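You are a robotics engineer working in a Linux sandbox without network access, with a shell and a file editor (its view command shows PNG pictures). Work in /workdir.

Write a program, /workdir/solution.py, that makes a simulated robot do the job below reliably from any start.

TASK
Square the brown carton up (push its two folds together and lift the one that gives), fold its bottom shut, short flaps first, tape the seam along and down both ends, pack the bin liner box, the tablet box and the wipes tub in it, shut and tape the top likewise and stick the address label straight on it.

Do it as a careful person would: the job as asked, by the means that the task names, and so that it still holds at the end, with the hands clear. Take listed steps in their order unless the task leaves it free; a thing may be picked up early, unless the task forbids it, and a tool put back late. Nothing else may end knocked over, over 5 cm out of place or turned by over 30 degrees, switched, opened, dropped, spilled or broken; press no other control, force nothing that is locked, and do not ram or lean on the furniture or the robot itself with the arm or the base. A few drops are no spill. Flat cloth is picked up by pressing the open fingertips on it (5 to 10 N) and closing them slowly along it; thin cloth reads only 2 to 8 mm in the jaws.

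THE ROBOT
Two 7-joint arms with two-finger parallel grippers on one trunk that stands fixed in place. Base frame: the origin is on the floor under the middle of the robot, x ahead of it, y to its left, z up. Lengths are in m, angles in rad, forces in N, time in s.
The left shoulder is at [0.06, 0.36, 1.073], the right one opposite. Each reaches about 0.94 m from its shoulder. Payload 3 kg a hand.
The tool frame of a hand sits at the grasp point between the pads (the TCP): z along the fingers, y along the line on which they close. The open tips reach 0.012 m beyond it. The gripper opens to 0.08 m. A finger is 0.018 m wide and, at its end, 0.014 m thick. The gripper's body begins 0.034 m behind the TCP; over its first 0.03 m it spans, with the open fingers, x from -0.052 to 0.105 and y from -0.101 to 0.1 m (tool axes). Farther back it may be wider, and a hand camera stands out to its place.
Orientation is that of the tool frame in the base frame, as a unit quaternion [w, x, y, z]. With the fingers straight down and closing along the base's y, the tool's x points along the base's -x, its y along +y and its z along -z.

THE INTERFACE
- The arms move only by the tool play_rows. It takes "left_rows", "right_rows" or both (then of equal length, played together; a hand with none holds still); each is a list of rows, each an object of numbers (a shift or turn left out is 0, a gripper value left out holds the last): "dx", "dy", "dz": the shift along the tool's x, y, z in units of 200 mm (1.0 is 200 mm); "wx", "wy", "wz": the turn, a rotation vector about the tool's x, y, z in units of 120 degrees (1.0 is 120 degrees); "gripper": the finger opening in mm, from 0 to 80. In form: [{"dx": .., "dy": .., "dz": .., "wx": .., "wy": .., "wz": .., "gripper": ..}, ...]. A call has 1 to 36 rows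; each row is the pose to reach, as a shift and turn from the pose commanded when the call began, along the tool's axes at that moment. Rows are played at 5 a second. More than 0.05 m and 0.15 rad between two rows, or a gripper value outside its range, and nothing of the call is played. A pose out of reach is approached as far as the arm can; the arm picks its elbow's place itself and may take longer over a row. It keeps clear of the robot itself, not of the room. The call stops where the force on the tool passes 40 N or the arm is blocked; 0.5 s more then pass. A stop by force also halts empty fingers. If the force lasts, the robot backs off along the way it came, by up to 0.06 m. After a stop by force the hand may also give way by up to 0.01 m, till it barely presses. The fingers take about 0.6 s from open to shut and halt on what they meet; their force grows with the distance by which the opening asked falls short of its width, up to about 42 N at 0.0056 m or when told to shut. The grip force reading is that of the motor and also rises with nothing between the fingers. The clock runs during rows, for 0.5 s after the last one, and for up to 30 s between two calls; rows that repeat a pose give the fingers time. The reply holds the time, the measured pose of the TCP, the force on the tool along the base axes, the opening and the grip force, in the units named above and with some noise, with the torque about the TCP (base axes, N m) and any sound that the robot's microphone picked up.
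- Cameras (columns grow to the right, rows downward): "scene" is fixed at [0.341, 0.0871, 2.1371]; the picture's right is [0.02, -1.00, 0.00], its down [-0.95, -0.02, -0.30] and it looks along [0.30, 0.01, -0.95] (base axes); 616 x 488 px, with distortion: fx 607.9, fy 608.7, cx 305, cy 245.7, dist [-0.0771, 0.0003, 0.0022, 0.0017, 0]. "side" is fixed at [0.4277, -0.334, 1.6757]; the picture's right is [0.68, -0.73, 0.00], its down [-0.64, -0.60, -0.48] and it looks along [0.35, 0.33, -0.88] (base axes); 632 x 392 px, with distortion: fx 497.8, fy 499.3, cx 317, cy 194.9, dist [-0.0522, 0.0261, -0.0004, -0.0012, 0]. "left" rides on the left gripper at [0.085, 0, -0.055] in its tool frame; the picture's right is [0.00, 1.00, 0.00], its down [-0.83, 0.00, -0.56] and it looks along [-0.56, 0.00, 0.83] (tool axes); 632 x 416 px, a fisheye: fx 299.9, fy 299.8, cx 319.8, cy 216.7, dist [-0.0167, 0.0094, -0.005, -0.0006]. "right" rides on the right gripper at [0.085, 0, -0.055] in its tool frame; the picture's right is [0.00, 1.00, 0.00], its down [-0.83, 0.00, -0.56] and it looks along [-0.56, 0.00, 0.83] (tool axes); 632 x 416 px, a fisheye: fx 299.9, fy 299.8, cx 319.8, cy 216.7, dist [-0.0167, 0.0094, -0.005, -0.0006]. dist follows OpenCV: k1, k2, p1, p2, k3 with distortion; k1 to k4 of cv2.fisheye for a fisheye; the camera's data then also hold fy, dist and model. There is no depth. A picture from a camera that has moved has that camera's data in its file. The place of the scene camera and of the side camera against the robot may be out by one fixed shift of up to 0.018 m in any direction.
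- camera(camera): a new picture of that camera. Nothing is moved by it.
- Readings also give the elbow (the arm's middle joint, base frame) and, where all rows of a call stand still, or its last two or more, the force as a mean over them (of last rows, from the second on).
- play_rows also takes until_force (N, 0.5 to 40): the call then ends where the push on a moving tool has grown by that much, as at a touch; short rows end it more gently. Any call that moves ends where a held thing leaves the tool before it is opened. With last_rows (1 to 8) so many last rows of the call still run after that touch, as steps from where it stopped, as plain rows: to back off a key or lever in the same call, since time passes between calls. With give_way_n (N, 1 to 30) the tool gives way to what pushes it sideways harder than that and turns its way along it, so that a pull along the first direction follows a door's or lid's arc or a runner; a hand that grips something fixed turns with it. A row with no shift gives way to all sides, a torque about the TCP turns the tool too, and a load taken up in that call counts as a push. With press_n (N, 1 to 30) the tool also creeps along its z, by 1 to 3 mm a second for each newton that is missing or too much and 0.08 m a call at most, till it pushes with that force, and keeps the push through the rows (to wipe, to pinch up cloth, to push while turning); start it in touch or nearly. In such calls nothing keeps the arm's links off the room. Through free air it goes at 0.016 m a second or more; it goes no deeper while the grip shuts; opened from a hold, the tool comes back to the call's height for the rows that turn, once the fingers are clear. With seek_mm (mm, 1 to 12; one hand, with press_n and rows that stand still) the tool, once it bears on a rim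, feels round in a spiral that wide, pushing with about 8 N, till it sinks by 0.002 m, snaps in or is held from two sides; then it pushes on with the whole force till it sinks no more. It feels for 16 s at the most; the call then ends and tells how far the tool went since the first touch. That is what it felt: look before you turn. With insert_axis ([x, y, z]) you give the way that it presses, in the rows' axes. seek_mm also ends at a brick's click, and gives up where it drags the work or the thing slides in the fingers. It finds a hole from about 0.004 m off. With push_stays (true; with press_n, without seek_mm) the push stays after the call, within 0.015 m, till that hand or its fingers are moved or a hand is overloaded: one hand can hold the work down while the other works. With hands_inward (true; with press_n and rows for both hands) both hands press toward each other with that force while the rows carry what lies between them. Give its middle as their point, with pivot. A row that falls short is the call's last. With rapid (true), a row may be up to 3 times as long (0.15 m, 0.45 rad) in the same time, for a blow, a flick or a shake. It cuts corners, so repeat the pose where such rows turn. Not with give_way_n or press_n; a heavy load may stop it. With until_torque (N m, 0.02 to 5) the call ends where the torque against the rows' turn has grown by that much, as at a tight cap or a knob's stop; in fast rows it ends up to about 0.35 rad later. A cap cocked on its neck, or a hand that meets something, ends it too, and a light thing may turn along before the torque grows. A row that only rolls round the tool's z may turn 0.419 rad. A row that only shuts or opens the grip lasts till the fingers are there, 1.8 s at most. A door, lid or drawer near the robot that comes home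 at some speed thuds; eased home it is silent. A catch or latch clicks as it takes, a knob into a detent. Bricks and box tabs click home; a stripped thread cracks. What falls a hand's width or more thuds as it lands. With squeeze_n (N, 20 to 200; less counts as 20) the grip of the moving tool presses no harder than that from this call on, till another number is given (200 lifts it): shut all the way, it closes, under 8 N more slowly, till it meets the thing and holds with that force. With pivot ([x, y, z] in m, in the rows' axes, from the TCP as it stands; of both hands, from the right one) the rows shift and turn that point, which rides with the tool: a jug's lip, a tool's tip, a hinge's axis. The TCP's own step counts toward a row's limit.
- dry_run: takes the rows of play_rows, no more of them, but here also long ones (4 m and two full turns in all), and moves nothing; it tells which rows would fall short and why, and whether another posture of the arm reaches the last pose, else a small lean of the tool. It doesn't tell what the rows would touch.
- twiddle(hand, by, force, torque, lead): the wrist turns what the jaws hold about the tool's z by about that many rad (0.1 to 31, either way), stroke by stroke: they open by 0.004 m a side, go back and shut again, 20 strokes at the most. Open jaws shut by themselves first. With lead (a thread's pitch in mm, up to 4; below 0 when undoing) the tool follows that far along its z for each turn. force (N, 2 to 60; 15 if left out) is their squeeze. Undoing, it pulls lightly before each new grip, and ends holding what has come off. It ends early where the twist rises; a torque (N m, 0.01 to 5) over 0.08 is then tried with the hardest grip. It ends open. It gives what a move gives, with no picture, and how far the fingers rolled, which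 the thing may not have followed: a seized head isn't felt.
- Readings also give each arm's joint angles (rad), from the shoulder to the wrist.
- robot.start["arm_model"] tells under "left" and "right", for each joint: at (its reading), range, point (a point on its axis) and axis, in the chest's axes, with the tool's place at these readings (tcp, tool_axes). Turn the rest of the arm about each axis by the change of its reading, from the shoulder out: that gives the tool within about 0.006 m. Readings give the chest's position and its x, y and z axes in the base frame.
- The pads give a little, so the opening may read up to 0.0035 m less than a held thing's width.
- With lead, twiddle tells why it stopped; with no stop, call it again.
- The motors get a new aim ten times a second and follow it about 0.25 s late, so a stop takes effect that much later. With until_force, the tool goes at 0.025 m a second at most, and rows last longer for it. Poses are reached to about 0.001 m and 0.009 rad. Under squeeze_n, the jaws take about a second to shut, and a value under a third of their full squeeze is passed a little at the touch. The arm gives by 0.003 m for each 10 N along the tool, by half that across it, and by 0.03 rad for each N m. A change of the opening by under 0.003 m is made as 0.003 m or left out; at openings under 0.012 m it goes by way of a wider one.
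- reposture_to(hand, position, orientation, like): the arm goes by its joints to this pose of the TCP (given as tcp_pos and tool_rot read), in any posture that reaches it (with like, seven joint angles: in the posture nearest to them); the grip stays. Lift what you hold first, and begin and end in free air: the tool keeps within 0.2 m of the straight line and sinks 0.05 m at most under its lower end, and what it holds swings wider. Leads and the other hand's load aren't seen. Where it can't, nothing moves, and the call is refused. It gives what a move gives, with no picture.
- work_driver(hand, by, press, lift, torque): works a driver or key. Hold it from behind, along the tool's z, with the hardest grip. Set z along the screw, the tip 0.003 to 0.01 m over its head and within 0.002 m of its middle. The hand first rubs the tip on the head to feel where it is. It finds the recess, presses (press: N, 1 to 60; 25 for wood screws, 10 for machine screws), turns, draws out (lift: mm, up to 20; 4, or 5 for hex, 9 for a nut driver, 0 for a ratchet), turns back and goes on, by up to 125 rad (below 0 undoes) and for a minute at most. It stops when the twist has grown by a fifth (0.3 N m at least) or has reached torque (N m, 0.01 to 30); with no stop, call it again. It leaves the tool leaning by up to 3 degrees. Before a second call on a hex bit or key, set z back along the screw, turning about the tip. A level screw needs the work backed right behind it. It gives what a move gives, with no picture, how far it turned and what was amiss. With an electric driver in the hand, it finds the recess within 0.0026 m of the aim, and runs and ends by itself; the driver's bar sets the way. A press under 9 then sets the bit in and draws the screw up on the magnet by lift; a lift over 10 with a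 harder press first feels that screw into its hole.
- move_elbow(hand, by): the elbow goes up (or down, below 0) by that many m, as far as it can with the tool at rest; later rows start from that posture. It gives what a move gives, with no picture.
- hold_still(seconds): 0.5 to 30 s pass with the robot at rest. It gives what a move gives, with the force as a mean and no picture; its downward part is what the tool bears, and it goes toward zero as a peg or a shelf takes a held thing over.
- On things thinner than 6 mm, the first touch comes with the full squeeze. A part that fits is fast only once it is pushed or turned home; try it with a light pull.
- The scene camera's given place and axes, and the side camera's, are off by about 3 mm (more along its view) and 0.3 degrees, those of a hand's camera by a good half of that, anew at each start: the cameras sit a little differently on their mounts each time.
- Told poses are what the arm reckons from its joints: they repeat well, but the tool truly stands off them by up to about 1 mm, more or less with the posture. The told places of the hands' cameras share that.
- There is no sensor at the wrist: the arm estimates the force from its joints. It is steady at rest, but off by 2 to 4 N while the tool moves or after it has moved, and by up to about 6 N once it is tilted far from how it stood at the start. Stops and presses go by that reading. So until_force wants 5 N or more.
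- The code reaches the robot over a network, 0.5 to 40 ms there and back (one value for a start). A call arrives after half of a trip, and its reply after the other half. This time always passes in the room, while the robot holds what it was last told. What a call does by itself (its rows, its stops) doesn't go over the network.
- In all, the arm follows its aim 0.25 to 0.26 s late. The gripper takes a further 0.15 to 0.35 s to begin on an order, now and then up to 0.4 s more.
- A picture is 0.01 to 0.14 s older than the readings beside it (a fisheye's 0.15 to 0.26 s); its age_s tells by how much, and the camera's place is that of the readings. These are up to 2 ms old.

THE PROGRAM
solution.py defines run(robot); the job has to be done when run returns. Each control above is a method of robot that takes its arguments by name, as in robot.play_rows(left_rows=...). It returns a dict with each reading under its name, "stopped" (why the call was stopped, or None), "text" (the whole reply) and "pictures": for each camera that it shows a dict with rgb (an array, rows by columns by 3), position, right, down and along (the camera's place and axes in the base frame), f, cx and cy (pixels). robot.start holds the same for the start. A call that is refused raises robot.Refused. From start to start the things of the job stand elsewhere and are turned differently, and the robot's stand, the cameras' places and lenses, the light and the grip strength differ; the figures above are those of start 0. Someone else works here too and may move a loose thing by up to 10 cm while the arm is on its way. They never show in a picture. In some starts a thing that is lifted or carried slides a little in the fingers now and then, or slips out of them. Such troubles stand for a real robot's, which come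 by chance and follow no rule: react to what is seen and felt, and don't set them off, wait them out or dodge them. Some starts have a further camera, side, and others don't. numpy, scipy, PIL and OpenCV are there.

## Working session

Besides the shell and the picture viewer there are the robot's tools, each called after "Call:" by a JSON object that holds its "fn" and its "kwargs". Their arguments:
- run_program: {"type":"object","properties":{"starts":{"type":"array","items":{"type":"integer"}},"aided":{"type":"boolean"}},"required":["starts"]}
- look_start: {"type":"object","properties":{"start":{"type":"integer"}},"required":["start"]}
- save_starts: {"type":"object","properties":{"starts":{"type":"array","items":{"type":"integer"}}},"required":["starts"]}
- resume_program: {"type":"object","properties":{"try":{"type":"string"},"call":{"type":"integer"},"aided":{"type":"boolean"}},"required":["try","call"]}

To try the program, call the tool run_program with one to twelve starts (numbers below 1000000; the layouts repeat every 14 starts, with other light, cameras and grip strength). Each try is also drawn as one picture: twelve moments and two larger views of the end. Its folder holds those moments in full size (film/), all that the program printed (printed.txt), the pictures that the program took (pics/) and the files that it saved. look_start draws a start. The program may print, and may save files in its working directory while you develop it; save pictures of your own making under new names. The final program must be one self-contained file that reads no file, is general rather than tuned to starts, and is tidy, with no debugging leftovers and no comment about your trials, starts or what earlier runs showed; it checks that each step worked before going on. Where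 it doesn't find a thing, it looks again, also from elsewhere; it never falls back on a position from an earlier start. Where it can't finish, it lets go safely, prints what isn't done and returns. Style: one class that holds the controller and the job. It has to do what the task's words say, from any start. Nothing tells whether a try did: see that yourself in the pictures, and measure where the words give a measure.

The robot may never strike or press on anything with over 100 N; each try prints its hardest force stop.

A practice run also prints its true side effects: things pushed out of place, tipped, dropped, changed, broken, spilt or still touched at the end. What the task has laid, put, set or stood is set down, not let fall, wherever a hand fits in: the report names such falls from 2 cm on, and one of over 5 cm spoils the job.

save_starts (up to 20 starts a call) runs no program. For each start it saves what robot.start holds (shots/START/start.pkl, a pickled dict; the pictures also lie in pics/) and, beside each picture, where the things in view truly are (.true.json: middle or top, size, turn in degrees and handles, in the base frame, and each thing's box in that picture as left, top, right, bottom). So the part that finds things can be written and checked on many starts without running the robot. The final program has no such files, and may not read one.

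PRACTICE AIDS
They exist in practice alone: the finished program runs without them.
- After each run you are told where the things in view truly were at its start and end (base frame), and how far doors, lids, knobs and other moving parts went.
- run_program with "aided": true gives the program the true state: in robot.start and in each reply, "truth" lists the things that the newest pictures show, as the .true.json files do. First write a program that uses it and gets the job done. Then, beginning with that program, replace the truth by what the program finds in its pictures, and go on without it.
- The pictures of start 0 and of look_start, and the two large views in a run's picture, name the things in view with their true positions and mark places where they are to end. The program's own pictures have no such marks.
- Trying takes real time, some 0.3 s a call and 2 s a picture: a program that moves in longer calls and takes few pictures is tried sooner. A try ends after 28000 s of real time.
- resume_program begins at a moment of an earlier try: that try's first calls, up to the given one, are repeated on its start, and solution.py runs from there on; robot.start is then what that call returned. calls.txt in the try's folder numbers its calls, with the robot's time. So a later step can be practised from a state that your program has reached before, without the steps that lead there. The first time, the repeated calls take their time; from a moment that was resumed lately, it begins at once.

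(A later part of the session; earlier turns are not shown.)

Call:
{"fn": "run_program", "kwargs": {"starts": [125,126,127,128,129,130,131,132,133,134,135,136]}}

```text
start 125: the program ran to its end; ended at 953 s after 396 calls; force stops 0; side effects: none; picture: runs/089_start125/film.png
truly, at the start (base frame, m): brown carton middle [0.711, -0.105, 0.752], turned -84.0 degrees; bin liner box middle [0.743, 0.15, 0.772], turned 139.0 degrees; brown carton inside top [0.667, -0.11, 0.828], turned -84.0 degrees; tablet box middle [0.583, 0.156, 0.775], turned 70.0 degrees; wipes tub middle [0.654, 0.302, 0.785], turned -14.0 degrees; address label middle [0.953, 0.193, 0.825], turned -68.0 degrees; brown carton front bottom flap middle [0.623, -0.115, 0.752], turned to 0.0 degrees (shut 90.0, open 0.0); brown carton left bottom flap middle [0.623, -0.08, 0.758], turned to 0.0 degrees (shut 90.0, open 0.0); brown carton back bottom flap middle [0.64, -0.264, 0.761], turned to 0.0 degrees (shut 90.0, open 0.0); brown carton left wall middle [0.707, -0.07, 0.758], turned to 2.0 degrees (shut 90.0, open 0.0); brown carton back wall middle [0.728, -0.254, 0.761], turned to 178.0 degrees (shut 90.0, open 0.0)
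truly, at the end (base frame, m): brown carton middle [0.67, -0.134, 0.802], turned -178.0 degrees; bin liner box middle [0.602, -0.072, 0.78], turned -88.0 degrees; brown carton inside top [0.667, -0.058, 0.758], turned -178.0 degrees; tablet box middle [0.677, -0.085, 0.778], turned 92.0 degrees; wipes tub middle [0.664, -0.017, 0.789], turned 78.0 degrees; address label middle [0.656, -0.022, 0.855], turned -88.0 degrees; brown carton back top flap middle [0.662, -0.019, 0.853], turned to 90.2 degrees (shut 90.0, open 0.0); brown carton front top flap middle [0.668, -0.096, 0.853], turned to 90.2 degrees (shut 90.0, open 0.0); brown carton back wall middle [0.661, 0.019, 0.802], turned to 91.5 degrees (shut 90.0, open 0.0); brown carton left top flap middle [0.739, -0.056, 0.849], turned to 89.9 degrees (shut 90.0, open 0.0); brown carton right top flap middle [0.592, -0.059, 0.849], turned to 89.9 degrees (shut 90.0, open 0.0); brown carton right wall middle [0.554, -0.061, 0.802], turned to 88.5 degrees (shut 90.0, open 0.0); brown carton left wall middle [0.777, -0.054, 0.802], turned to 88.5 degrees (shut 90.0, open 0.0); brown carton back bottom flap middle [0.662, -0.019, 0.752], turned to 90.0 degrees (shut 90.0, open 0.0); brown carton front bottom flap middle [0.668, -0.096, 0.752], turned to 90.0 degrees (shut 90.0, open 0.0); brown carton left bottom flap middle [0.739, -0.056, 0.755], turned to 89.7 degrees (shut 90.0, open 0.0)
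truly, parts that move: brown carton front bottom flap turns from 90 (shut) to 0 (open) degrees: 0 at the start, -74.5 to 90.3 on the way, 90 at the end; brown carton left bottom flap turns from 90 (shut) to 0 (open) degrees: 0 at the start, 0 to 106.3 on the way, 89.7 at the end; brown carton back bottom flap turns from 90 (shut) to 0 (open) degrees: 0 at the start, -74.9 to 90.3 on the way, 90 at the end; brown carton left wall turns from 90 (shut) to 0 (open) degrees: 2 at the start, 2 to 134.1 on the way, 88.5 at the end; brown carton back wall turns from 90 (shut) to 0 (open) degrees: 178 at the start, 45.9 to 178 on the way, 91.5 at the end; brown carton back top flap turns from 90 (shut) to 0 (open) degrees: 0 at the start, -74.6 to 90.3 on the way, 90.2 at the end; brown carton front top flap turns from 90 (shut) to 0 (open) degrees: 0 at the start, -73.6 to 90.3 on the way, 90.2 at the end; brown carton left top flap turns from 90 (shut) to 0 (open) degrees: 0 at the start, 0 to 107.1 on the way, 89.9 at the end
The carton is packed, taped and labelled.

start 126: the program ran to its end; ended at 904 s after 374 calls; force stops 0; side effects: none; picture: runs/089_start126/film.png
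truly, at the start (base frame, m): brown carton middle [0.74, 0.025, 0.752], turned -90.0 degrees; bin liner box middle [0.708, 0.396, 0.772], turned 97.0 degrees; brown carton inside top [0.695, 0.025, 0.828], turned -90.0 degrees; tablet box middle [0.768, 0.261, 0.775], turned -127.0 degrees; wipes tub middle [0.607, 0.333, 0.785], turned 42.0 degrees; address label middle [0.875, 0.31, 0.825], turned -90.0 degrees; brown carton back bottom flap middle [0.651, -0.125, 0.761], turned to 0.0 degrees (shut 90.0, open 0.0); brown carton right bottom flap middle [0.655, -0.16, 0.754], turned to -0.0 degrees (shut 90.0, open 0.0); brown carton back wall middle [0.74, -0.125, 0.761], turned to 178.0 degrees (shut 90.0, open 0.0); brown carton right wall middle [0.74, -0.161, 0.754], turned to 2.0 degrees (shut 90.0, open 0.0); brown carton front bottom flap middle [0.651, 0.025, 0.752], turned to 0.0 degrees (shut 90.0, open 0.0); brown carton left bottom flap middle [0.655, 0.06, 0.758], turned to 0.0 degrees (shut 90.0, open 0.0); brown carton back top flap middle [0.829, -0.125, 0.761], turned to 0.0 degrees (shut 90.0, open 0.0); brown carton left wall middle [0.74, 0.06, 0.758], turned to 2.0 degrees (shut 90.0, open 0.0); brown carton right top flap middle [0.825, -0.16, 0.754], turned to -0.0 degrees (shut 90.0, open 0.0); brown carton front top flap middle [0.829, 0.025, 0.752], turned to 0.0 degrees (shut 90.0, open 0.0)
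truly, at the end (base frame, m): brown carton middle [0.667, -0.128, 0.802], turned -178.0 degrees; bin liner box middle [0.6, -0.062, 0.78], turned 92.0 degrees; brown carton inside top [0.665, -0.051, 0.758], turned -178.0 degrees; tablet box middle [0.675, -0.078, 0.778], turned -88.0 degrees; wipes tub middle [0.66, -0.008, 0.789], turned 134.0 degrees; address label middle [0.655, -0.012, 0.855], turned -87.0 degrees; brown carton back top flap middle [0.661, -0.012, 0.853], turned to 90.2 degrees (shut 90.0, open 0.0); brown carton front top flap middle [0.666, -0.089, 0.853], turned to 90.2 degrees (shut 90.0, open 0.0); brown carton back wall middle [0.659, 0.026, 0.802], turned to 91.1 degrees (shut 90.0, open 0.0); brown carton left top flap middle [0.737, -0.049, 0.849], turned to 89.9 degrees (shut 90.0, open 0.0); brown carton right top flap middle [0.59, -0.053, 0.849], turned to 89.9 degrees (shut 90.0, open 0.0); brown carton left wall middle [0.775, -0.047, 0.802], turned to 88.9 degrees (shut 90.0, open 0.0); brown carton right wall middle [0.552, -0.055, 0.802], turned to 88.9 degrees (shut 90.0, open 0.0); brown carton back bottom flap middle [0.661, -0.012, 0.752], turned to 90.0 degrees (shut 90.0, open 0.0); brown carton front bottom flap middle [0.666, -0.089, 0.752], turned to 90.0 degrees (shut 90.0, open 0.0); red tape gun middle [0.752, -0.382, 0.779], turned 10.0 degrees
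truly, parts that move: brown carton back bottom flap turns from 90 (shut) to 0 (open) degrees: 0 at the start, -74.8 to 90.3 on the way, 90 at the end; brown carton right bottom flap turns from 90 (shut) to 0 (open) degrees: -0 at the start, -0 to 107.4 on the way, 89.7 at the end; brown carton back wall turns from 90 (shut) to 0 (open) degrees: 178 at the start, 45.9 to 178 on the way, 91.1 at the end; brown carton right wall turns from 90 (shut) to 0 (open) degrees: 2 at the start, 2 to 134.1 on the way, 88.9 at the end; brown carton front bottom flap turns from 90 (shut) to 0 (open) degrees: 0 at the start, -75.6 to 90.3 on the way, 90 at the end; brown carton left bottom flap turns from 90 (shut) to 0 (open) degrees: 0 at the start, 0 to 107.8 on the way, 89.7 at the end; brown carton back top flap turns from 90 (shut) to 0 (open) degrees: 0 at the start, -74 to 90.3 on the way, 90.2 at the end; brown carton left wall turns from 90 (shut) to 0 (open) degrees: 2 at the start, 2 to 134.1 on the way, 88.9 at the end
The carton is packed, taped and labelled.

start 127: the program ran to its end; ended at 899 s after 367 calls; force stops 0; side effects: none; picture: runs/089_start127/film.png
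truly, at the start (base frame, m): brown carton middle [0.74, 0.025, 0.752], turned -90.0 degrees; bin liner box middle [0.655, 0.329, 0.772], turned 119.0 degrees; brown carton inside top [0.695, 0.025, 0.828], turned -90.0 degrees; tablet box middle [0.798, 0.194, 0.775], turned -126.0 degrees; wipes tub middle [0.719, 0.227, 0.785], turned 177.0 degrees; address label middle [0.875, 0.31, 0.825], turned -90.0 degrees; brown carton back bottom flap middle [0.651, -0.125, 0.761], turned to 0.0 degrees (shut 90.0, open 0.0); brown carton right bottom flap middle [0.655, -0.16, 0.754], turned to -0.0 degrees (shut 90.0, open 0.0); brown carton back wall middle [0.74, -0.125, 0.761], turned to 178.0 degrees (shut 90.0, open 0.0); brown carton right wall middle [0.74, -0.161, 0.754], turned to 2.0 degrees (shut 90.0, open 0.0); brown carton front bottom flap middle [0.651, 0.025, 0.752], turned to 0.0 degrees (shut 90.0, open 0.0); brown carton left bottom flap middle [0.655, 0.06, 0.758], turned to 0.0 degrees (shut 90.0, open 0.0); brown carton right top flap middle [0.825, -0.16, 0.754], turned to -0.0 degrees (shut 90.0, open 0.0); red tape gun middle [0.749, -0.386, 0.779], turned 10.0 degrees; brown carton back top flap middle [0.829, -0.125, 0.761], turned to 0.0 degrees (shut 90.0, open 0.0); brown carton left wall middle [0.74, 0.06, 0.758], turned to 2.0 degrees (shut 90.0, open 0.0)
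truly, at the end (base frame, m): brown carton middle [0.667, -0.175, 0.802], turned -179.0 degrees; bin liner box middle [0.599, -0.11, 0.78], turned -89.0 degrees; brown carton inside top [0.665, -0.098, 0.758], turned -179.0 degrees; tablet box middle [0.673, -0.126, 0.778], turned 91.0 degrees; wipes tub middle [0.662, -0.056, 0.789], turned -93.0 degrees; address label middle [0.653, -0.061, 0.855], turned -88.0 degrees; brown carton back top flap middle [0.661, -0.06, 0.853], turned to 90.2 degrees (shut 90.0, open 0.0); brown carton front top flap middle [0.666, -0.137, 0.853], turned to 90.2 degrees (shut 90.0, open 0.0); brown carton back wall middle [0.66, -0.022, 0.802], turned to 91.6 degrees (shut 90.0, open 0.0); brown carton right top flap middle [0.59, -0.099, 0.849], turned to 89.9 degrees (shut 90.0, open 0.0); brown carton left top flap middle [0.737, -0.098, 0.849], turned to 89.9 degrees (shut 90.0, open 0.0); red tape gun middle [0.751, -0.382, 0.779], turned 11.0 degrees; brown carton right wall middle [0.552, -0.1, 0.802], turned to 88.4 degrees (shut 90.0, open 0.0); brown carton front bottom flap middle [0.666, -0.137, 0.752], turned to 90.0 degrees (shut 90.0, open 0.0); brown carton back bottom flap middle [0.661, -0.06, 0.752], turned to 90.0 degrees (shut 90.0, open 0.0); brown carton left wall middle [0.775, -0.096, 0.802], turned to 88.4 degrees (shut 90.0, open 0.0)
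truly, parts that move: brown carton back bottom flap turns from 90 (shut) to 0 (open) degrees: 0 at the start, -74.1 to 90.3 on the way, 90 at the end; brown carton right bottom flap turns from 90 (shut) to 0 (open) degrees: -0 at the start, -0 to 107.5 on the way, 89.7 at the end; brown carton back wall turns from 90 (shut) to 0 (open) degrees: 178 at the start, 45.8 to 178 on the way, 91.6 at the end; brown carton right wall turns from 90 (shut) to 0 (open) degrees: 2 at the start, 2 to 134.2 on the way, 88.4 at the end; brown carton front bottom flap turns from 90 (shut) to 0 (open) degrees: 0 at the start, -75.1 to 90.3 on the way, 90 at the end; brown carton left bottom flap turns from 90 (shut) to 0 (open) degrees: 0 at the start, -0.8 to 107.6 on the way, 89.7 at the end; brown carton right top flap turns from 90 (shut) to 0 (open) degrees: -0 at the start, -0 to 107.2 on the way, 89.9 at the end; brown carton back top flap turns from 90 (shut) to 0 (open) degrees: 0 at the start, -74.3 to 90.3 on the way, 90.2 at the end
The carton is packed, taped and labelled.

start 128: the program ran to its end; ended at 930 s after 382 calls; force stops 0; side effects: none; picture: runs/089_start128/film.png
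truly, at the start (base frame, m): brown carton middle [0.668, -0.035, 0.752], turned -60.0 degrees; bin liner box middle [0.729, 0.339, 0.772], turned 157.0 degrees; brown carton inside top [0.629, -0.057, 0.828], turned -60.0 degrees; tablet box middle [0.764, 0.22, 0.775], turned -75.0 degrees; wipes tub middle [0.843, 0.211, 0.785], turned 99.0 degrees; address label middle [0.853, 0.32, 0.825], turned -87.0 degrees; brown carton front bottom flap middle [0.591, -0.079, 0.752], turned to 0.0 degrees (shut 90.0, open 0.0); brown carton left bottom flap middle [0.577, -0.047, 0.758], turned to 0.0 degrees (shut 90.0, open 0.0); brown carton back bottom flap middle [0.665, -0.209, 0.761], turned to 0.0 degrees (shut 90.0, open 0.0); brown carton left wall middle [0.65, -0.004, 0.758], turned to 2.0 degrees (shut 90.0, open 0.0); brown carton back wall middle [0.742, -0.165, 0.761], turned to 178.0 degrees (shut 90.0, open 0.0); brown carton left top flap middle [0.724, 0.038, 0.758], turned to 0.0 degrees (shut 90.0, open 0.0); brown carton front top flap middle [0.745, 0.009, 0.752], turned to 0.0 degrees (shut 90.0, open 0.0); brown carton back top flap middle [0.82, -0.121, 0.761], turned to 0.0 degrees (shut 90.0, open 0.0)
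truly, at the end (base frame, m): brown carton middle [0.667, -0.15, 0.802], turned -178.0 degrees; bin liner box middle [0.6, -0.088, 0.78], turned 92.0 degrees; brown carton inside top [0.665, -0.073, 0.758], turned -178.0 degrees; tablet box middle [0.675, -0.099, 0.778], turned 92.0 degrees; wipes tub middle [0.661, -0.029, 0.789], turned -169.0 degrees; address label middle [0.654, -0.036, 0.855], turned -88.0 degrees; brown carton back top flap middle [0.662, -0.034, 0.853], turned to 90.2 degrees (shut 90.0, open 0.0); brown carton front top flap middle [0.666, -0.111, 0.853], turned to 90.2 degrees (shut 90.0, open 0.0); brown carton back wall middle [0.661, 0.004, 0.802], turned to 90.8 degrees (shut 90.0, open 0.0); brown carton right top flap middle [0.59, -0.074, 0.849], turned to 89.9 degrees (shut 90.0, open 0.0); brown carton left top flap middle [0.737, -0.071, 0.849], turned to 89.9 degrees (shut 90.0, open 0.0); brown carton right wall middle [0.552, -0.076, 0.802], turned to 89.2 degrees (shut 90.0, open 0.0); brown carton left wall middle [0.775, -0.069, 0.802], turned to 89.2 degrees (shut 90.0, open 0.0); brown carton back bottom flap middle [0.662, -0.034, 0.752], turned to 90.0 degrees (shut 90.0, open 0.0); brown carton front bottom flap middle [0.666, -0.111, 0.752], turned to 90.0 degrees (shut 90.0, open 0.0); brown carton left bottom flap middle [0.737, -0.071, 0.755], turned to 89.7 degrees (shut 90.0, open 0.0)
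truly, parts that move: brown carton front bottom flap turns from 90 (shut) to 0 (open) degrees: 0 at the start, -74.6 to 90.3 on the way, 90 at the end; brown carton left bottom flap turns from 90 (shut) to 0 (open) degrees: 0 at the start, 0 to 107.1 on the way, 89.7 at the end; brown carton back bottom flap turns from 90 (shut) to 0 (open) degrees: 0 at the start, -74.6 to 90.3 on the way, 90 at the end; brown carton left wall turns from 90 (shut) to 0 (open) degrees: 2 at the start, 2 to 134.5 on the way, 89.2 at the end; brown carton back wall turns from 90 (shut) to 0 (open) degrees: 178 at the start, 45.5 to 178 on the way, 90.8 at the end; brown carton left top flap turns from 90 (shut) to 0 (open) degrees: 0 at the start, 0 to 107 on the way, 89.9 at the end; brown carton front top flap turns from 90 (shut) to 0 (open) degrees: 0 at the start, -72.9 to 90.3 on the way, 90.2 at the end; brown carton back top flap turns from 90 (shut) to 0 (open) degrees: 0 at the start, -74.8 to 90.3 on the way, 90.2 at the end
The carton is packed, taped and labelled.

start 129: the program ran to its end; ended at 896 s after 367 calls; force stops 0; side effects: none; picture: runs/089_start129/film.png
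truly, at the start (base frame, m): brown carton middle [0.652, -0.002, 0.752], turned 74.0 degrees; bin liner box middle [0.676, 0.429, 0.772], turned -156.0 degrees; brown carton inside top [0.695, -0.014, 0.828], turned 74.0 degrees; tablet box middle [0.818, 0.35, 0.775], turned 46.0 degrees; wipes tub middle [0.628, 0.339, 0.785], turned -97.0 degrees; address label middle [0.928, 0.32, 0.825], turned -101.0 degrees; brown carton left top flap middle [0.561, -0.012, 0.758], turned to 0.0 degrees (shut 90.0, open 0.0); brown carton front top flap middle [0.567, 0.023, 0.752], turned to 0.0 degrees (shut 90.0, open 0.0); brown carton left wall middle [0.642, -0.036, 0.758], turned to 2.0 degrees (shut 90.0, open 0.0); brown carton left bottom flap middle [0.724, -0.059, 0.758], turned to 0.0 degrees (shut 90.0, open 0.0); brown carton back top flap middle [0.608, 0.167, 0.761], turned to 0.0 degrees (shut 90.0, open 0.0); brown carton front bottom flap middle [0.737, -0.026, 0.752], turned to 0.0 degrees (shut 90.0, open 0.0); brown carton back wall middle [0.693, 0.142, 0.761], turned to 178.0 degrees (shut 90.0, open 0.0); brown carton right top flap middle [0.621, 0.199, 0.754], turned to -0.0 degrees (shut 90.0, open 0.0); brown carton back bottom flap middle [0.779, 0.118, 0.761], turned to 0.0 degrees (shut 90.0, open 0.0)
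truly, at the end (base frame, m): brown carton middle [0.663, 0.034, 0.802], turned 1.0 degrees; bin liner box middle [0.605, -0.058, 0.78], turned -89.0 degrees; brown carton inside top [0.665, -0.043, 0.758], turned 1.0 degrees; wipes tub middle [0.664, -0.002, 0.789], turned -6.0 degrees; address label middle [0.659, -0.006, 0.855], turned -88.0 degrees; brown carton front top flap middle [0.664, -0.005, 0.853], turned to 90.2 degrees (shut 90.0, open 0.0); brown carton back top flap middle [0.668, -0.082, 0.853], turned to 90.0 degrees (shut 90.0, open 0.0); brown carton back wall middle [0.669, -0.12, 0.802], turned to 90.9 degrees (shut 90.0, open 0.0); brown carton left top flap middle [0.592, -0.045, 0.849], turned to 89.9 degrees (shut 90.0, open 0.0); brown carton right top flap middle [0.74, -0.042, 0.849], turned to 89.9 degrees (shut 90.0, open 0.0); brown carton left wall middle [0.554, -0.046, 0.802], turned to 89.1 degrees (shut 90.0, open 0.0); brown carton right wall middle [0.778, -0.04, 0.802], turned to 89.1 degrees (shut 90.0, open 0.0); brown carton back bottom flap middle [0.668, -0.082, 0.752], turned to 90.0 degrees (shut 90.0, open 0.0); brown carton front bottom flap middle [0.664, -0.005, 0.752], turned to 90.0 degrees (shut 90.0, open 0.0); brown carton left bottom flap middle [0.592, -0.045, 0.755], turned to 89.7 degrees (shut 90.0, open 0.0); red tape gun middle [0.815, -0.416, 0.779], turned 35.0 degrees
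truly, parts that move: brown carton left top flap turns from 90 (shut) to 0 (open) degrees: 0 at the start, 0 to 107.4 on the way, 89.9 at the end; brown carton front top flap turns from 90 (shut) to 0 (open) degrees: 0 at the start, -74.5 to 90.3 on the way, 90.2 at the end; brown carton left wall turns from 90 (shut) to 0 (open) degrees: 2 at the start, 2 to 134.9 on the way, 89.1 at the end; brown carton left bottom flap turns from 90 (shut) to 0 (open) degrees: 0 at the start, 0 to 106.5 on the way, 89.7 at the end; brown carton back top flap turns from 90 (shut) to 0 (open) degrees: 0 at the start, -74.5 to 90.3 on the way, 90 at the end; brown carton front bottom flap turns from 90 (shut) to 0 (open) degrees: 0 at the start, -73.5 to 90.3 on the way, 90 at the end; brown carton back wall turns from 90 (shut) to 0 (open) degrees: 178 at the start, 45.1 to 178 on the way, 90.9 at the end; brown carton right top flap turns from 90 (shut) to 0 (open) degrees: -0 at the start, -0 to 106.2 on the way, 89.9 at the end
The carton is packed, taped and labelled.

start 130: the program ran to its end; ended at 936 s after 393 calls; force stops 0; side effects: none; picture: runs/089_start130/film.png
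truly, at the start (base frame, m): brown carton middle [0.739, 0.02, 0.752], turned -110.0 degrees; bin liner box middle [0.675, 0.336, 0.772], turned 75.0 degrees; brown carton inside top [0.697, 0.035, 0.828], turned -110.0 degrees; tablet box middle [0.761, 0.21, 0.775], turned -20.0 degrees; wipes tub middle [0.634, 0.221, 0.785], turned -86.0 degrees; address label middle [0.88, 0.338, 0.825], turned -78.0 degrees; brown carton back bottom flap middle [0.604, -0.091, 0.761], turned to 0.0 degrees (shut 90.0, open 0.0); brown carton right bottom flap middle [0.595, -0.125, 0.754], turned to -0.0 degrees (shut 90.0, open 0.0); brown carton left bottom flap middle [0.671, 0.082, 0.758], turned to 0.0 degrees (shut 90.0, open 0.0); brown carton front bottom flap middle [0.655, 0.05, 0.752], turned to 0.0 degrees (shut 90.0, open 0.0); label feeder middle [0.905, 0.343, 0.787], turned -78.0 degrees; brown carton back wall middle [0.687, -0.121, 0.761], turned to 178.0 degrees (shut 90.0, open 0.0); brown carton right wall middle [0.675, -0.154, 0.754], turned to 2.0 degrees (shut 90.0, open 0.0)
truly, at the end (base frame, m): brown carton middle [0.665, -0.122, 0.802], turned -179.0 degrees; bin liner box middle [0.602, -0.058, 0.78], turned 92.0 degrees; brown carton inside top [0.663, -0.045, 0.758], turned -179.0 degrees; tablet box middle [0.676, -0.074, 0.778], turned -89.0 degrees; wipes tub middle [0.662, -0.002, 0.789], turned 6.0 degrees; address label middle [0.658, -0.009, 0.855], turned -87.0 degrees; brown carton back top flap middle [0.66, -0.006, 0.853], turned to 90.2 degrees (shut 90.0, open 0.0); brown carton front top flap middle [0.664, -0.084, 0.853], turned to 90.2 degrees (shut 90.0, open 0.0); brown carton back wall middle [0.659, 0.032, 0.802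], turned to 91.1 degrees (shut 90.0, open 0.0); brown carton left top flap middle [0.736, -0.044, 0.849], turned to 89.9 degrees (shut 90.0, open 0.0); brown carton right top flap middle [0.588, -0.046, 0.849], turned to 89.9 degrees (shut 90.0, open 0.0); brown carton left wall middle [0.774, -0.043, 0.802], turned to 88.9 degrees (shut 90.0, open 0.0); brown carton right wall middle [0.55, -0.047, 0.802], turned to 88.9 degrees (shut 90.0, open 0.0); brown carton back bottom flap middle [0.66, -0.006, 0.752], turned to 90.0 degrees (shut 90.0, open 0.0); red tape gun middle [0.757, -0.344, 0.779], turned -6.0 degrees; brown carton front bottom flap middle [0.664, -0.084, 0.752], turned to 90.0 degrees (shut 90.0, open 0.0)
truly, parts that move: brown carton back bottom flap turns from 90 (shut) to 0 (open) degrees: 0 at the start, -72.7 to 90.3 on the way, 90 at the end; brown carton right bottom flap turns from 90 (shut) to 0 (open) degrees: -0 at the start, -0 to 107.8 on the way, 89.7 at the end; brown carton left bottom flap turns from 90 (shut) to 0 (open) degrees: 0 at the start, 0 to 106.8 on the way, 89.7 at the end; brown carton front bottom flap turns from 90 (shut) to 0 (open) degrees: 0 at the start, -74.1 to 90.3 on the way, 90 at the end; brown carton back wall turns from 90 (shut) to 0 (open) degrees: 178 at the start, 45.9 to 178 on the way, 91.1 at the end; brown carton right wall turns from 90 (shut) to 0 (open) degrees: 2 at the start, 2 to 134.1 on the way, 88.9 at the end; brown carton right top flap turns from 90 (shut) to 0 (open) degrees: -0 at the start, -0 to 106.7 on the way, 89.9 at the end; brown carton back top flap turns from 90 (shut) to 0 (open) degrees: 0 at the start, -72.8 to 90.3 on the way, 90.2 at the end
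The carton is packed, taped and labelled.

start 131: the program ran to its end; ended at 922 s after 379 calls; force stops 0; side effects: none; picture: runs/089_start131/film.png
truly, at the start (base frame, m): brown carton middle [0.705, 0.005, 0.752], turned -93.0 degrees; bin liner box middle [0.695, 0.293, 0.772], turned 153.0 degrees; brown carton inside top [0.661, 0.008, 0.828], turned -93.0 degrees; tablet box middle [0.928, 0.144, 0.775], turned 61.0 degrees; wipes tub middle [0.607, 0.204, 0.785], turned -92.0 degrees; address label middle [0.857, 0.331, 0.825], turned -60.0 degrees; brown carton back bottom flap middle [0.608, -0.14, 0.761], turned to 0.0 degrees (shut 90.0, open 0.0); brown carton back wall middle [0.697, -0.145, 0.761], turned to 178.0 degrees (shut 90.0, open 0.0); brown carton right bottom flap middle [0.61, -0.175, 0.754], turned to -0.0 degrees (shut 90.0, open 0.0); brown carton right wall middle [0.695, -0.18, 0.754], turned to 2.0 degrees (shut 90.0, open 0.0); brown carton back top flap middle [0.786, -0.15, 0.761], turned to 0.0 degrees (shut 90.0, open 0.0); brown carton front bottom flap middle [0.617, 0.01, 0.752], turned to 0.0 degrees (shut 90.0, open 0.0); brown carton right top flap middle [0.78, -0.184, 0.754], turned to -0.0 degrees (shut 90.0, open 0.0); brown carton left bottom flap middle [0.623, 0.045, 0.758], turned to 0.0 degrees (shut 90.0, open 0.0); brown carton left wall middle [0.707, 0.04, 0.758], turned to 2.0 degrees (shut 90.0, open 0.0); brown carton front top flap middle [0.794, 0.0, 0.752], turned to 0.0 degrees (shut 90.0, open 0.0)
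truly, at the end (base frame, m): brown carton middle [0.665, -0.135, 0.802], turned -178.0 degrees; bin liner box middle [0.6, -0.071, 0.78], turned 92.0 degrees; brown carton inside top [0.663, -0.058, 0.758], turned -178.0 degrees; tablet box middle [0.677, -0.086, 0.778], turned 92.0 degrees; wipes tub middle [0.661, -0.018, 0.789], turned 0.0 degrees; address label middle [0.653, -0.02, 0.855], turned -88.0 degrees; brown carton front top flap middle [0.664, -0.097, 0.853], turned to 90.2 degrees (shut 90.0, open 0.0); brown carton back top flap middle [0.661, -0.019, 0.853], turned to 90.2 degrees (shut 90.0, open 0.0); brown carton back wall middle [0.66, 0.019, 0.802], turned to 90.2 degrees (shut 90.0, open 0.0); brown carton right top flap middle [0.589, -0.06, 0.849], turned to 89.9 degrees (shut 90.0, open 0.0); brown carton left top flap middle [0.736, -0.056, 0.849], turned to 89.9 degrees (shut 90.0, open 0.0); brown carton right wall middle [0.551, -0.061, 0.802], turned to 89.8 degrees (shut 90.0, open 0.0); brown carton left wall middle [0.774, -0.054, 0.802], turned to 89.8 degrees (shut 90.0, open 0.0); brown carton front bottom flap middle [0.664, -0.097, 0.752], turned to 90.0 degrees (shut 90.0, open 0.0); brown carton back bottom flap middle [0.661, -0.019, 0.752], turned to 90.0 degrees (shut 90.0, open 0.0); red tape gun middle [0.76, -0.411, 0.779], turned 25.0 degrees
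truly, parts that move: brown carton back bottom flap turns from 90 (shut) to 0 (open) degrees: 0 at the start, -75.3 to 90.3 on the way, 90 at the end; brown carton back wall turns from 90 (shut) to 0 (open) degrees: 178 at the start, 45.4 to 178 on the way, 90.2 at the end; brown carton right bottom flap turns from 90 (shut) to 0 (open) degrees: -0 at the start, -0 to 108.7 on the way, 89.7 at the end; brown carton right wall turns from 90 (shut) to 0 (open) degrees: 2 at the start, 2 to 134.6 on the way, 89.8 at the end; brown carton back top flap turns from 90 (shut) to 0 (open) degrees: 0 at the start, -73.8 to 90.3 on the way, 90.2 at the end; brown carton front bottom flap turns from 90 (shut) to 0 (open) degrees: 0 at the start, -75.5 to 90.3 on the way, 90 at the end; brown carton right top flap turns from 90 (shut) to 0 (open) degrees: -0 at the start, -0 to 107.3 on the way, 89.9 at the end; brown carton left bottom flap turns from 90 (shut) to 0 (open) degrees: 0 at the start, 0 to 107.7 on the way, 89.7 at the end
The carton is packed, taped and labelled.

start 132: the program ran to its end; ended at 1004 s after 425 calls; force stops 0; side effects: none; picture: runs/089_start132/film.png
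truly, at the start (base frame, m): brown carton middle [0.646, 0.1, 0.752], turned -79.0 degrees; bin liner box middle [0.703, 0.341, 0.772], turned 162.0 degrees; brown carton inside top [0.603, 0.092, 0.828], turned -79.0 degrees; tablet box middle [0.812, 0.156, 0.775], turned -143.0 degrees; wipes tub middle [0.591, 0.268, 0.785], turned -71.0 degrees; address label middle [0.832, 0.295, 0.825], turned -81.0 degrees; brown carton back bottom flap middle [0.587, -0.063, 0.761], turned to 0.0 degrees (shut 90.0, open 0.0); brown carton back wall middle [0.674, -0.047, 0.761], turned to 178.0 degrees (shut 90.0, open 0.0); brown carton back top flap middle [0.762, -0.03, 0.761], turned to 0.0 degrees (shut 90.0, open 0.0); brown carton front bottom flap middle [0.559, 0.084, 0.752], turned to 0.0 degrees (shut 90.0, open 0.0); brown carton left bottom flap middle [0.556, 0.119, 0.758], turned to 0.0 degrees (shut 90.0, open 0.0); brown carton left wall middle [0.64, 0.135, 0.758], turned to 2.0 degrees (shut 90.0, open 0.0); brown carton front top flap middle [0.734, 0.117, 0.752], turned to 0.0 degrees (shut 90.0, open 0.0); brown carton left top flap middle [0.723, 0.151, 0.758], turned to 0.0 degrees (shut 90.0, open 0.0); label feeder middle [0.857, 0.299, 0.787], turned -81.0 degrees
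truly, at the end (base frame, m): brown carton middle [0.66, -0.14, 0.802], turned -179.0 degrees; bin liner box middle [0.594, -0.076, 0.78], turned 91.0 degrees; brown carton inside top [0.659, -0.064, 0.758], turned -179.0 degrees; tablet box middle [0.668, -0.092, 0.778], turned -89.0 degrees; wipes tub middle [0.655, -0.021, 0.789], turned 20.0 degrees; address label middle [0.65, -0.026, 0.855], turned -88.0 degrees; brown carton back top flap middle [0.655, -0.025, 0.853], turned to 90.2 degrees (shut 90.0, open 0.0); brown carton front top flap middle [0.659, -0.102, 0.853], turned to 90.2 degrees (shut 90.0, open 0.0); brown carton back wall middle [0.655, 0.013, 0.802], turned to 91.3 degrees (shut 90.0, open 0.0); brown carton right top flap middle [0.584, -0.063, 0.849], turned to 89.9 degrees (shut 90.0, open 0.0); brown carton left top flap middle [0.731, -0.064, 0.849], turned to 89.9 degrees (shut 90.0, open 0.0); brown carton back bottom flap middle [0.655, -0.025, 0.752], turned to 90.0 degrees (shut 90.0, open 0.0); brown carton left wall middle [0.769, -0.062, 0.802], turned to 88.7 degrees (shut 90.0, open 0.0); brown carton right wall middle [0.546, -0.064, 0.802], turned to 88.7 degrees (shut 90.0, open 0.0); brown carton front bottom flap middle [0.659, -0.102, 0.752], turned to 90.0 degrees (shut 90.0, open 0.0); brown carton left bottom flap middle [0.731, -0.064, 0.755], turned to 89.7 degrees (shut 90.0, open 0.0)
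truly, parts that move: brown carton back bottom flap turns from 90 (shut) to 0 (open) degrees: 0 at the start, -76 to 90.3 on the way, 90 at the end; brown carton back wall turns from 90 (shut) to 0 (open) degrees: 178 at the start, 45.1 to 178 on the way, 91.3 at the end; brown carton back top flap turns from 90 (shut) to 0 (open) degrees: 0 at the start, -74.9 to 90.3 on the way, 90.2 at the end; brown carton front bottom flap turns from 90 (shut) to 0 (open) degrees: 0 at the start, -75.7 to 90.3 on the way, 90 at the end; brown carton left bottom flap turns from 90 (shut) to 0 (open) degrees: 0 at the start, 0 to 107.1 on the way, 89.7 at the end; brown carton left wall turns from 90 (shut) to 0 (open) degrees: 2 at the start, 2 to 134.9 on the way, 88.7 at the end; brown carton front top flap turns from 90 (shut) to 0 (open) degrees: 0 at the start, -74 to 90.3 on the way, 90.2 at the end; brown carton left top flap turns from 90 (shut) to 0 (open) degrees: 0 at the start, 0 to 108.1 on the way, 89.9 at the end
The carton is packed, taped and labelled.

start 133: the program ran to its end; ended at 1192 s after 504 calls; force stops 0; side effects: none; picture: runs/089_start133/film.png
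truly, at the start (base frame, m): brown carton middle [0.722, 0.032, 0.752], turned -96.0 degrees; bin liner box middle [0.742, 0.263, 0.772], turned -175.0 degrees; brown carton inside top [0.678, 0.037, 0.828], turned -96.0 degrees; tablet box middle [0.892, 0.252, 0.775], turned 127.0 degrees; wipes tub middle [0.637, 0.224, 0.785], turned 139.0 degrees; address label middle [0.775, 0.394, 0.825], turned -63.0 degrees; brown carton back bottom flap middle [0.618, -0.107, 0.761], turned to 0.0 degrees (shut 90.0, open 0.0); brown carton right bottom flap middle [0.618, -0.143, 0.754], turned to -0.0 degrees (shut 90.0, open 0.0); brown carton back wall middle [0.706, -0.117, 0.761], turned to 178.0 degrees (shut 90.0, open 0.0); brown carton front bottom flap middle [0.634, 0.042, 0.752], turned to 0.0 degrees (shut 90.0, open 0.0); brown carton back top flap middle [0.794, -0.126, 0.761], turned to 0.0 degrees (shut 90.0, open 0.0); brown carton left bottom flap middle [0.641, 0.076, 0.758], turned to 0.0 degrees (shut 90.0, open 0.0); brown carton left wall middle [0.726, 0.067, 0.758], turned to 2.0 degrees (shut 90.0, open 0.0); brown carton front top flap middle [0.81, 0.023, 0.752], turned to 0.0 degrees (shut 90.0, open 0.0)
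truly, at the end (base frame, m): brown carton middle [0.666, -0.13, 0.802], turned -179.0 degrees; bin liner box middle [0.601, -0.07, 0.78], turned 92.0 degrees; brown carton inside top [0.664, -0.054, 0.758], turned -179.0 degrees; tablet box middle [0.674, -0.083, 0.778], turned 91.0 degrees; wipes tub middle [0.661, -0.016, 0.789], turned -133.0 degrees; address label middle [0.655, -0.018, 0.855], turned -89.0 degrees; red tape gun middle [0.803, -0.398, 0.779], turned 22.0 degrees; brown carton back top flap middle [0.66, -0.015, 0.853], turned to 90.2 degrees (shut 90.0, open 0.0); brown carton back wall middle [0.66, 0.023, 0.802], turned to 91.2 degrees (shut 90.0, open 0.0); brown carton left top flap middle [0.736, -0.053, 0.849], turned to 89.9 degrees (shut 90.0, open 0.0); brown carton right top flap middle [0.589, -0.055, 0.849], turned to 89.9 degrees (shut 90.0, open 0.0); brown carton front top flap middle [0.665, -0.092, 0.853], turned to 90.2 degrees (shut 90.0, open 0.0); brown carton left wall middle [0.775, -0.051, 0.802], turned to 88.8 degrees (shut 90.0, open 0.0); brown carton back bottom flap middle [0.66, -0.015, 0.752], turned to 90.0 degrees (shut 90.0, open 0.0); brown carton right wall middle [0.551, -0.056, 0.802], turned to 88.8 degrees (shut 90.0, open 0.0); brown carton left bottom flap middle [0.736, -0.053, 0.755], turned to 89.7 degrees (shut 90.0, open 0.0)
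truly, parts that move: brown carton back bottom flap turns from 90 (shut) to 0 (open) degrees: 0 at the start, -73.6 to 90.3 on the way, 90 at the end; brown carton right bottom flap turns from 90 (shut) to 0 (open) degrees: -0 at the start, -0 to 107.2 on the way, 89.7 at the end; brown carton back wall turns from 90 (shut) to 0 (open) degrees: 178 at the start, 45.5 to 178 on the way, 91.2 at the end; brown carton front bottom flap turns from 90 (shut) to 0 (open) degrees: 0 at the start, -74.6 to 90.3 on the way, 90 at the end; brown carton back top flap turns from 90 (shut) to 0 (open) degrees: 0 at the start, -73.5 to 90.3 on the way, 90.2 at the end; brown carton left bottom flap turns from 90 (shut) to 0 (open) degrees: 0 at the start, 0 to 107.3 on the way, 89.7 at the end; brown carton left wall turns from 90 (shut) to 0 (open) degrees: 2 at the start, 2 to 134.5 on the way, 88.8 at the end; brown carton front top flap turns from 90 (shut) to 0 (open) degrees: 0 at the start, -74.4 to 90.3 on the way, 90.2 at the end
The carton is packed, taped and labelled.

start 134: the program ran to its end; ended at 902 s after 366 calls; force stops 0; side effects: none; picture: runs/089_start134/film.png
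truly, at the start (base frame, m): brown carton middle [0.653, 0.035, 0.752], turned -91.0 degrees; bin liner box middle [0.627, 0.339, 0.772], turned -10.0 degrees; brown carton inside top [0.608, 0.035, 0.828], turned -91.0 degrees; tablet box middle [0.71, 0.445, 0.775], turned -8.0 degrees; wipes tub middle [0.618, 0.255, 0.785], turned -163.0 degrees; address label middle [0.791, 0.294, 0.825], turned -88.0 degrees; brown carton back bottom flap middle [0.562, -0.114, 0.761], turned to 0.0 degrees (shut 90.0, open 0.0); brown carton front bottom flap middle [0.564, 0.036, 0.752], turned to 0.0 degrees (shut 90.0, open 0.0); brown carton left bottom flap middle [0.568, 0.071, 0.758], turned to 0.0 degrees (shut 90.0, open 0.0); brown carton back wall middle [0.65, -0.115, 0.761], turned to 178.0 degrees (shut 90.0, open 0.0); brown carton left wall middle [0.653, 0.07, 0.758], turned to 2.0 degrees (shut 90.0, open 0.0); label feeder middle [0.817, 0.295, 0.787], turned -88.0 degrees
truly, at the end (base frame, m): brown carton middle [0.669, -0.12, 0.802], turned -177.0 degrees; bin liner box middle [0.602, -0.057, 0.78], turned -87.0 degrees; brown carton inside top [0.665, -0.043, 0.758], turned -177.0 degrees; tablet box middle [0.677, -0.069, 0.778], turned -88.0 degrees; wipes tub middle [0.665, -0.002, 0.789], turned -132.0 degrees; address label middle [0.655, -0.007, 0.855], turned -87.0 degrees; brown carton back top flap middle [0.662, -0.005, 0.853], turned to 90.2 degrees (shut 90.0, open 0.0); brown carton front top flap middle [0.667, -0.082, 0.853], turned to 90.2 degrees (shut 90.0, open 0.0); brown carton back wall middle [0.66, 0.033, 0.802], turned to 90.7 degrees (shut 90.0, open 0.0); brown carton left top flap middle [0.738, -0.04, 0.849],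 turned to 89.9 degrees (shut 90.0, open 0.0); brown carton right top flap middle [0.591, -0.047, 0.849], turned to 89.9 degrees (shut 90.0, open 0.0); brown carton left wall middle [0.776, -0.038, 0.802], turned to 89.3 degrees (shut 90.0, open 0.0); brown carton right wall middle [0.553, -0.049, 0.802], turned to 89.3 degrees (shut 90.0, open 0.0); brown carton back bottom flap middle [0.662, -0.005, 0.752], turned to 90.0 degrees (shut 90.0, open 0.0); brown carton front bottom flap middle [0.667, -0.082, 0.752], turned to 90.0 degrees (shut 90.0, open 0.0); brown carton left bottom flap middle [0.738, -0.04, 0.755], turned to 89.7 degrees (shut 90.0, open 0.0)
truly, parts that move: brown carton back bottom flap turns from 90 (shut) to 0 (open) degrees: 0 at the start, -74.6 to 90.3 on the way, 90 at the end; brown carton front bottom flap turns from 90 (shut) to 0 (open) degrees: 0 at the start, -75.3 to 90.3 on the way, 90 at the end; brown carton left bottom flap turns from 90 (shut) to 0 (open) degrees: 0 at the start, 0 to 106.6 on the way, 89.7 at the end; brown carton back wall turns from 90 (shut) to 0 (open) degrees: 178 at the start, 45.1 to 178 on the way, 90.7 at the end; brown carton left wall turns from 90 (shut) to 0 (open) degrees: 2 at the start, 2 to 134.9 on the way, 89.3 at the end; brown carton left top flap turns from 90 (shut) to 0 (open) degrees: 0 at the start, 0 to 107.4 on the way, 89.9 at the end; brown carton back top flap turns from 90 (shut) to 0 (open) degrees: 0 at the start, -75.2 to 90.3 on the way, 90.2 at the end; brown carton front top flap turns from 90 (shut) to 0 (open) degrees: 0 at the start, -75.1 to 90.3 on the way, 90.2 at the end
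The carton is packed, taped and labelled.

start 135: the program ran to its end; ended at 910 s after 385 calls; force stops 0; side effects: none; picture: runs/089_start135/film.png
truly, at the start (base frame, m): brown carton middle [0.733, -0.021, 0.752], turned -92.0 degrees; bin liner box middle [0.759, 0.286, 0.772], turned -50.0 degrees; brown carton inside top [0.688, -0.019, 0.828], turned -92.0 degrees; tablet box middle [0.76, 0.16, 0.775], turned 72.0 degrees; wipes tub middle [0.586, 0.172, 0.785], turned -101.0 degrees; address label middle [0.935, 0.222, 0.825], turned -111.0 degrees; brown carton right bottom flap middle [0.64, -0.202, 0.754], turned to -0.0 degrees (shut 90.0, open 0.0); brown carton back bottom flap middle [0.637, -0.167, 0.761], turned to 0.0 degrees (shut 90.0, open 0.0); brown carton right wall middle [0.725, -0.206, 0.754], turned to 2.0 degrees (shut 90.0, open 0.0); brown carton back wall middle [0.726, -0.171, 0.761], turned to 178.0 degrees (shut 90.0, open 0.0); brown carton right top flap middle [0.81, -0.209, 0.754], turned to -0.0 degrees (shut 90.0, open 0.0); brown carton back top flap middle [0.815, -0.174, 0.761], turned to 0.0 degrees (shut 90.0, open 0.0); brown carton front bottom flap middle [0.644, -0.017, 0.752], turned to 0.0 degrees (shut 90.0, open 0.0); brown carton left bottom flap middle [0.649, 0.018, 0.758], turned to 0.0 degrees (shut 90.0, open 0.0); brown carton left wall middle [0.734, 0.014, 0.758], turned to 2.0 degrees (shut 90.0, open 0.0); brown carton front top flap middle [0.821, -0.025, 0.752], turned to 0.0 degrees (shut 90.0, open 0.0)
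truly, at the end (base frame, m): brown carton middle [0.661, -0.125, 0.802], turned 180.0 degrees; bin liner box middle [0.596, -0.058, 0.78], turned 90.0 degrees; brown carton inside top [0.661, -0.048, 0.758], turned 180.0 degrees; tablet box middle [0.671, -0.077, 0.778], turned 90.0 degrees; wipes tub middle [0.658, -0.005, 0.789], turned -12.0 degrees; address label middle [0.653, -0.011, 0.855], turned -90.0 degrees; brown carton back top flap middle [0.659, -0.009, 0.853], turned to 90.2 degrees (shut 90.0, open 0.0); brown carton front top flap middle [0.661, -0.086, 0.853], turned to 90.2 degrees (shut 90.0, open 0.0); brown carton back wall middle [0.659, 0.029, 0.802], turned to 91.0 degrees (shut 90.0, open 0.0); brown carton right top flap middle [0.586, -0.047, 0.849], turned to 89.9 degrees (shut 90.0, open 0.0); brown carton left top flap middle [0.733, -0.048, 0.849], turned to 89.9 degrees (shut 90.0, open 0.0); brown carton right wall middle [0.548, -0.047, 0.802], turned to 89.0 degrees (shut 90.0, open 0.0); brown carton back bottom flap middle [0.659, -0.009, 0.752], turned to 90.0 degrees (shut 90.0, open 0.0); brown carton front bottom flap middle [0.661, -0.086, 0.752], turned to 90.0 degrees (shut 90.0, open 0.0); brown carton left wall middle [0.772, -0.048, 0.802], turned to 89.0 degrees (shut 90.0, open 0.0); brown carton left bottom flap middle [0.733, -0.048, 0.755], turned to 89.7 degrees (shut 90.0, open 0.0)
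truly, parts that move: brown carton right bottom flap turns from 90 (shut) to 0 (open) degrees: -0 at the start, -0 to 106.7 on the way, 89.7 at the end; brown carton back bottom flap turns from 90 (shut) to 0 (open) degrees: 0 at the start, -74.7 to 90.3 on the way, 90 at the end; brown carton right wall turns from 90 (shut) to 0 (open) degrees: 2 at the start, 2 to 133.7 on the way, 89 at the end; brown carton back wall turns from 90 (shut) to 0 (open) degrees: 178 at the start, 46.3 to 178 on the way, 91 at the end; brown carton right top flap turns from 90 (shut) to 0 (open) degrees: -0 at the start, -0.8 to 107.1 on the way, 89.9 at the end; brown carton back top flap turns from 90 (shut) to 0 (open) degrees: 0 at the start, -73.7 to 90.3 on the way, 90.2 at the end; brown carton front bottom flap turns from 90 (shut) to 0 (open) degrees: 0 at the start, -73.8 to 90.3 on the way, 90 at the end; brown carton left bottom flap turns from 90 (shut) to 0 (open) degrees: 0 at the start, 0 to 106.8 on the way, 89.7 at the end
The carton is packed, taped and labelled.

start 136: the program ran to its end; ended at 919 s after 386 calls; force stops 0; side effects: none; picture: runs/089_start136/film.png
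truly, at the start (base frame, m): brown carton middle [0.668, -0.026, 0.752], turned -93.0 degrees; bin liner box middle [0.742, 0.334, 0.772], turned -53.0 degrees; brown carton inside top [0.623, -0.024, 0.828], turned -93.0 degrees; tablet box middle [0.717, 0.171, 0.775], turned -47.0 degrees; wipes tub middle [0.622, 0.192, 0.785], turned -139.0 degrees; address label middle [0.851, 0.253, 0.825], turned -91.0 degrees; brown carton back bottom flap middle [0.571, -0.171, 0.761], turned to 0.0 degrees (shut 90.0, open 0.0); brown carton back wall middle [0.66, -0.176, 0.761], turned to 178.0 degrees (shut 90.0, open 0.0); brown carton right bottom flap middle [0.573, -0.207, 0.754], turned to -0.0 degrees (shut 90.0, open 0.0); brown carton right wall middle [0.658, -0.211, 0.754], turned to 2.0 degrees (shut 90.0, open 0.0); brown carton left bottom flap middle [0.585, 0.013, 0.758], turned to 0.0 degrees (shut 90.0, open 0.0); brown carton back top flap middle [0.748, -0.181, 0.761], turned to 0.0 degrees (shut 90.0, open 0.0); brown carton front bottom flap middle [0.579, -0.022, 0.752], turned to 0.0 degrees (shut 90.0, open 0.0); brown carton left wall middle [0.67, 0.009, 0.758], turned to 2.0 degrees (shut 90.0, open 0.0); brown carton front top flap middle [0.756, -0.031, 0.752], turned to 0.0 degrees (shut 90.0, open 0.0); brown carton left top flap middle [0.754, 0.004, 0.758], turned to 0.0 degrees (shut 90.0, open 0.0)
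truly, at the end (base frame, m): brown carton middle [0.664, -0.131, 0.802], turned -179.0 degrees; bin liner box middle [0.599, -0.068, 0.78], turned 92.0 degrees; brown carton inside top [0.663, -0.055, 0.758], turned -179.0 degrees; tablet box middle [0.675, -0.081, 0.778], turned 92.0 degrees; wipes tub middle [0.66, -0.014, 0.789], turned -47.0 degrees; address label middle [0.654, -0.019, 0.855], turned -88.0 degrees; brown carton back top flap middle [0.66, -0.016, 0.853], turned to 90.2 degrees (shut 90.0, open 0.0); brown carton front top flap middle [0.664, -0.093, 0.853], turned to 90.2 degrees (shut 90.0, open 0.0); brown carton back wall middle [0.659, 0.022, 0.802], turned to 90.8 degrees (shut 90.0, open 0.0); brown carton right top flap middle [0.588, -0.056, 0.849], turned to 89.9 degrees (shut 90.0, open 0.0); brown carton left top flap middle [0.735, -0.053, 0.849], turned to 89.9 degrees (shut 90.0, open 0.0); brown carton right wall middle [0.55, -0.057, 0.802], turned to 89.2 degrees (shut 90.0, open 0.0); brown carton left wall middle [0.773, -0.052, 0.802], turned to 89.2 degrees (shut 90.0, open 0.0); brown carton back bottom flap middle [0.66, -0.016, 0.752], turned to 90.0 degrees (shut 90.0, open 0.0); brown carton front bottom flap middle [0.664, -0.093, 0.752], turned to 90.0 degrees (shut 90.0, open 0.0); brown carton right bottom flap middle [0.588, -0.056, 0.755], turned to 89.7 degrees (shut 90.0, open 0.0)
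truly, parts that move: brown carton back bottom flap turns from 90 (shut) to 0 (open) degrees: 0 at the start, -74.5 to 90.3 on the way, 90 at the end; brown carton back wall turns from 90 (shut) to 0 (open) degrees: 178 at the start, 45.2 to 178 on the way, 90.8 at the end; brown carton right bottom flap turns from 90 (shut) to 0 (open) degrees: -0 at the start, -0 to 108 on the way, 89.7 at the end; brown carton right wall turns from 90 (shut) to 0 (open) degrees: 2 at the start, 2 to 134.8 on the way, 89.2 at the end; brown carton left bottom flap turns from 90 (shut) to 0 (open) degrees: 0 at the start, 0 to 107.5 on the way, 89.7 at the end; brown carton back top flap turns from 90 (shut) to 0 (open) degrees: 0 at the start, -74.7 to 90.3 on the way, 90.2 at the end; brown carton front bottom flap turns from 90 (shut) to 0 (open) degrees: 0 at the start, -74 to 90.3 on the way, 90 at the end; brown carton left wall turns from 90 (shut) to 0 (open) degrees: 2 at the start, 2 to 134.8 on the way, 89.2 at the end
The carton is packed, taped and labelled.
```

```bash
cd /workdir/dev; python3 fin.py 089_start125 089_start126 089_start127 089_start128 089_start129 089_start130; cp v.png m1.png; python3 fin.py 089_start131 089_start132 089_start133 089_start134 089_start135 089_start136; cp v.png m2.png
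```

```text
089_start125 1 1 113
089_start126 1 1 111
089_start127 1 1 109
089_start128 1 1 112
089_start129 1 1 109
089_start130 1 1 113
089_start131 1 1 110
089_start132 1 1 125
089_start133 1 1 142
089_start134 1 1 109
089_start135 1 1 113
089_start136 1 1 111
```

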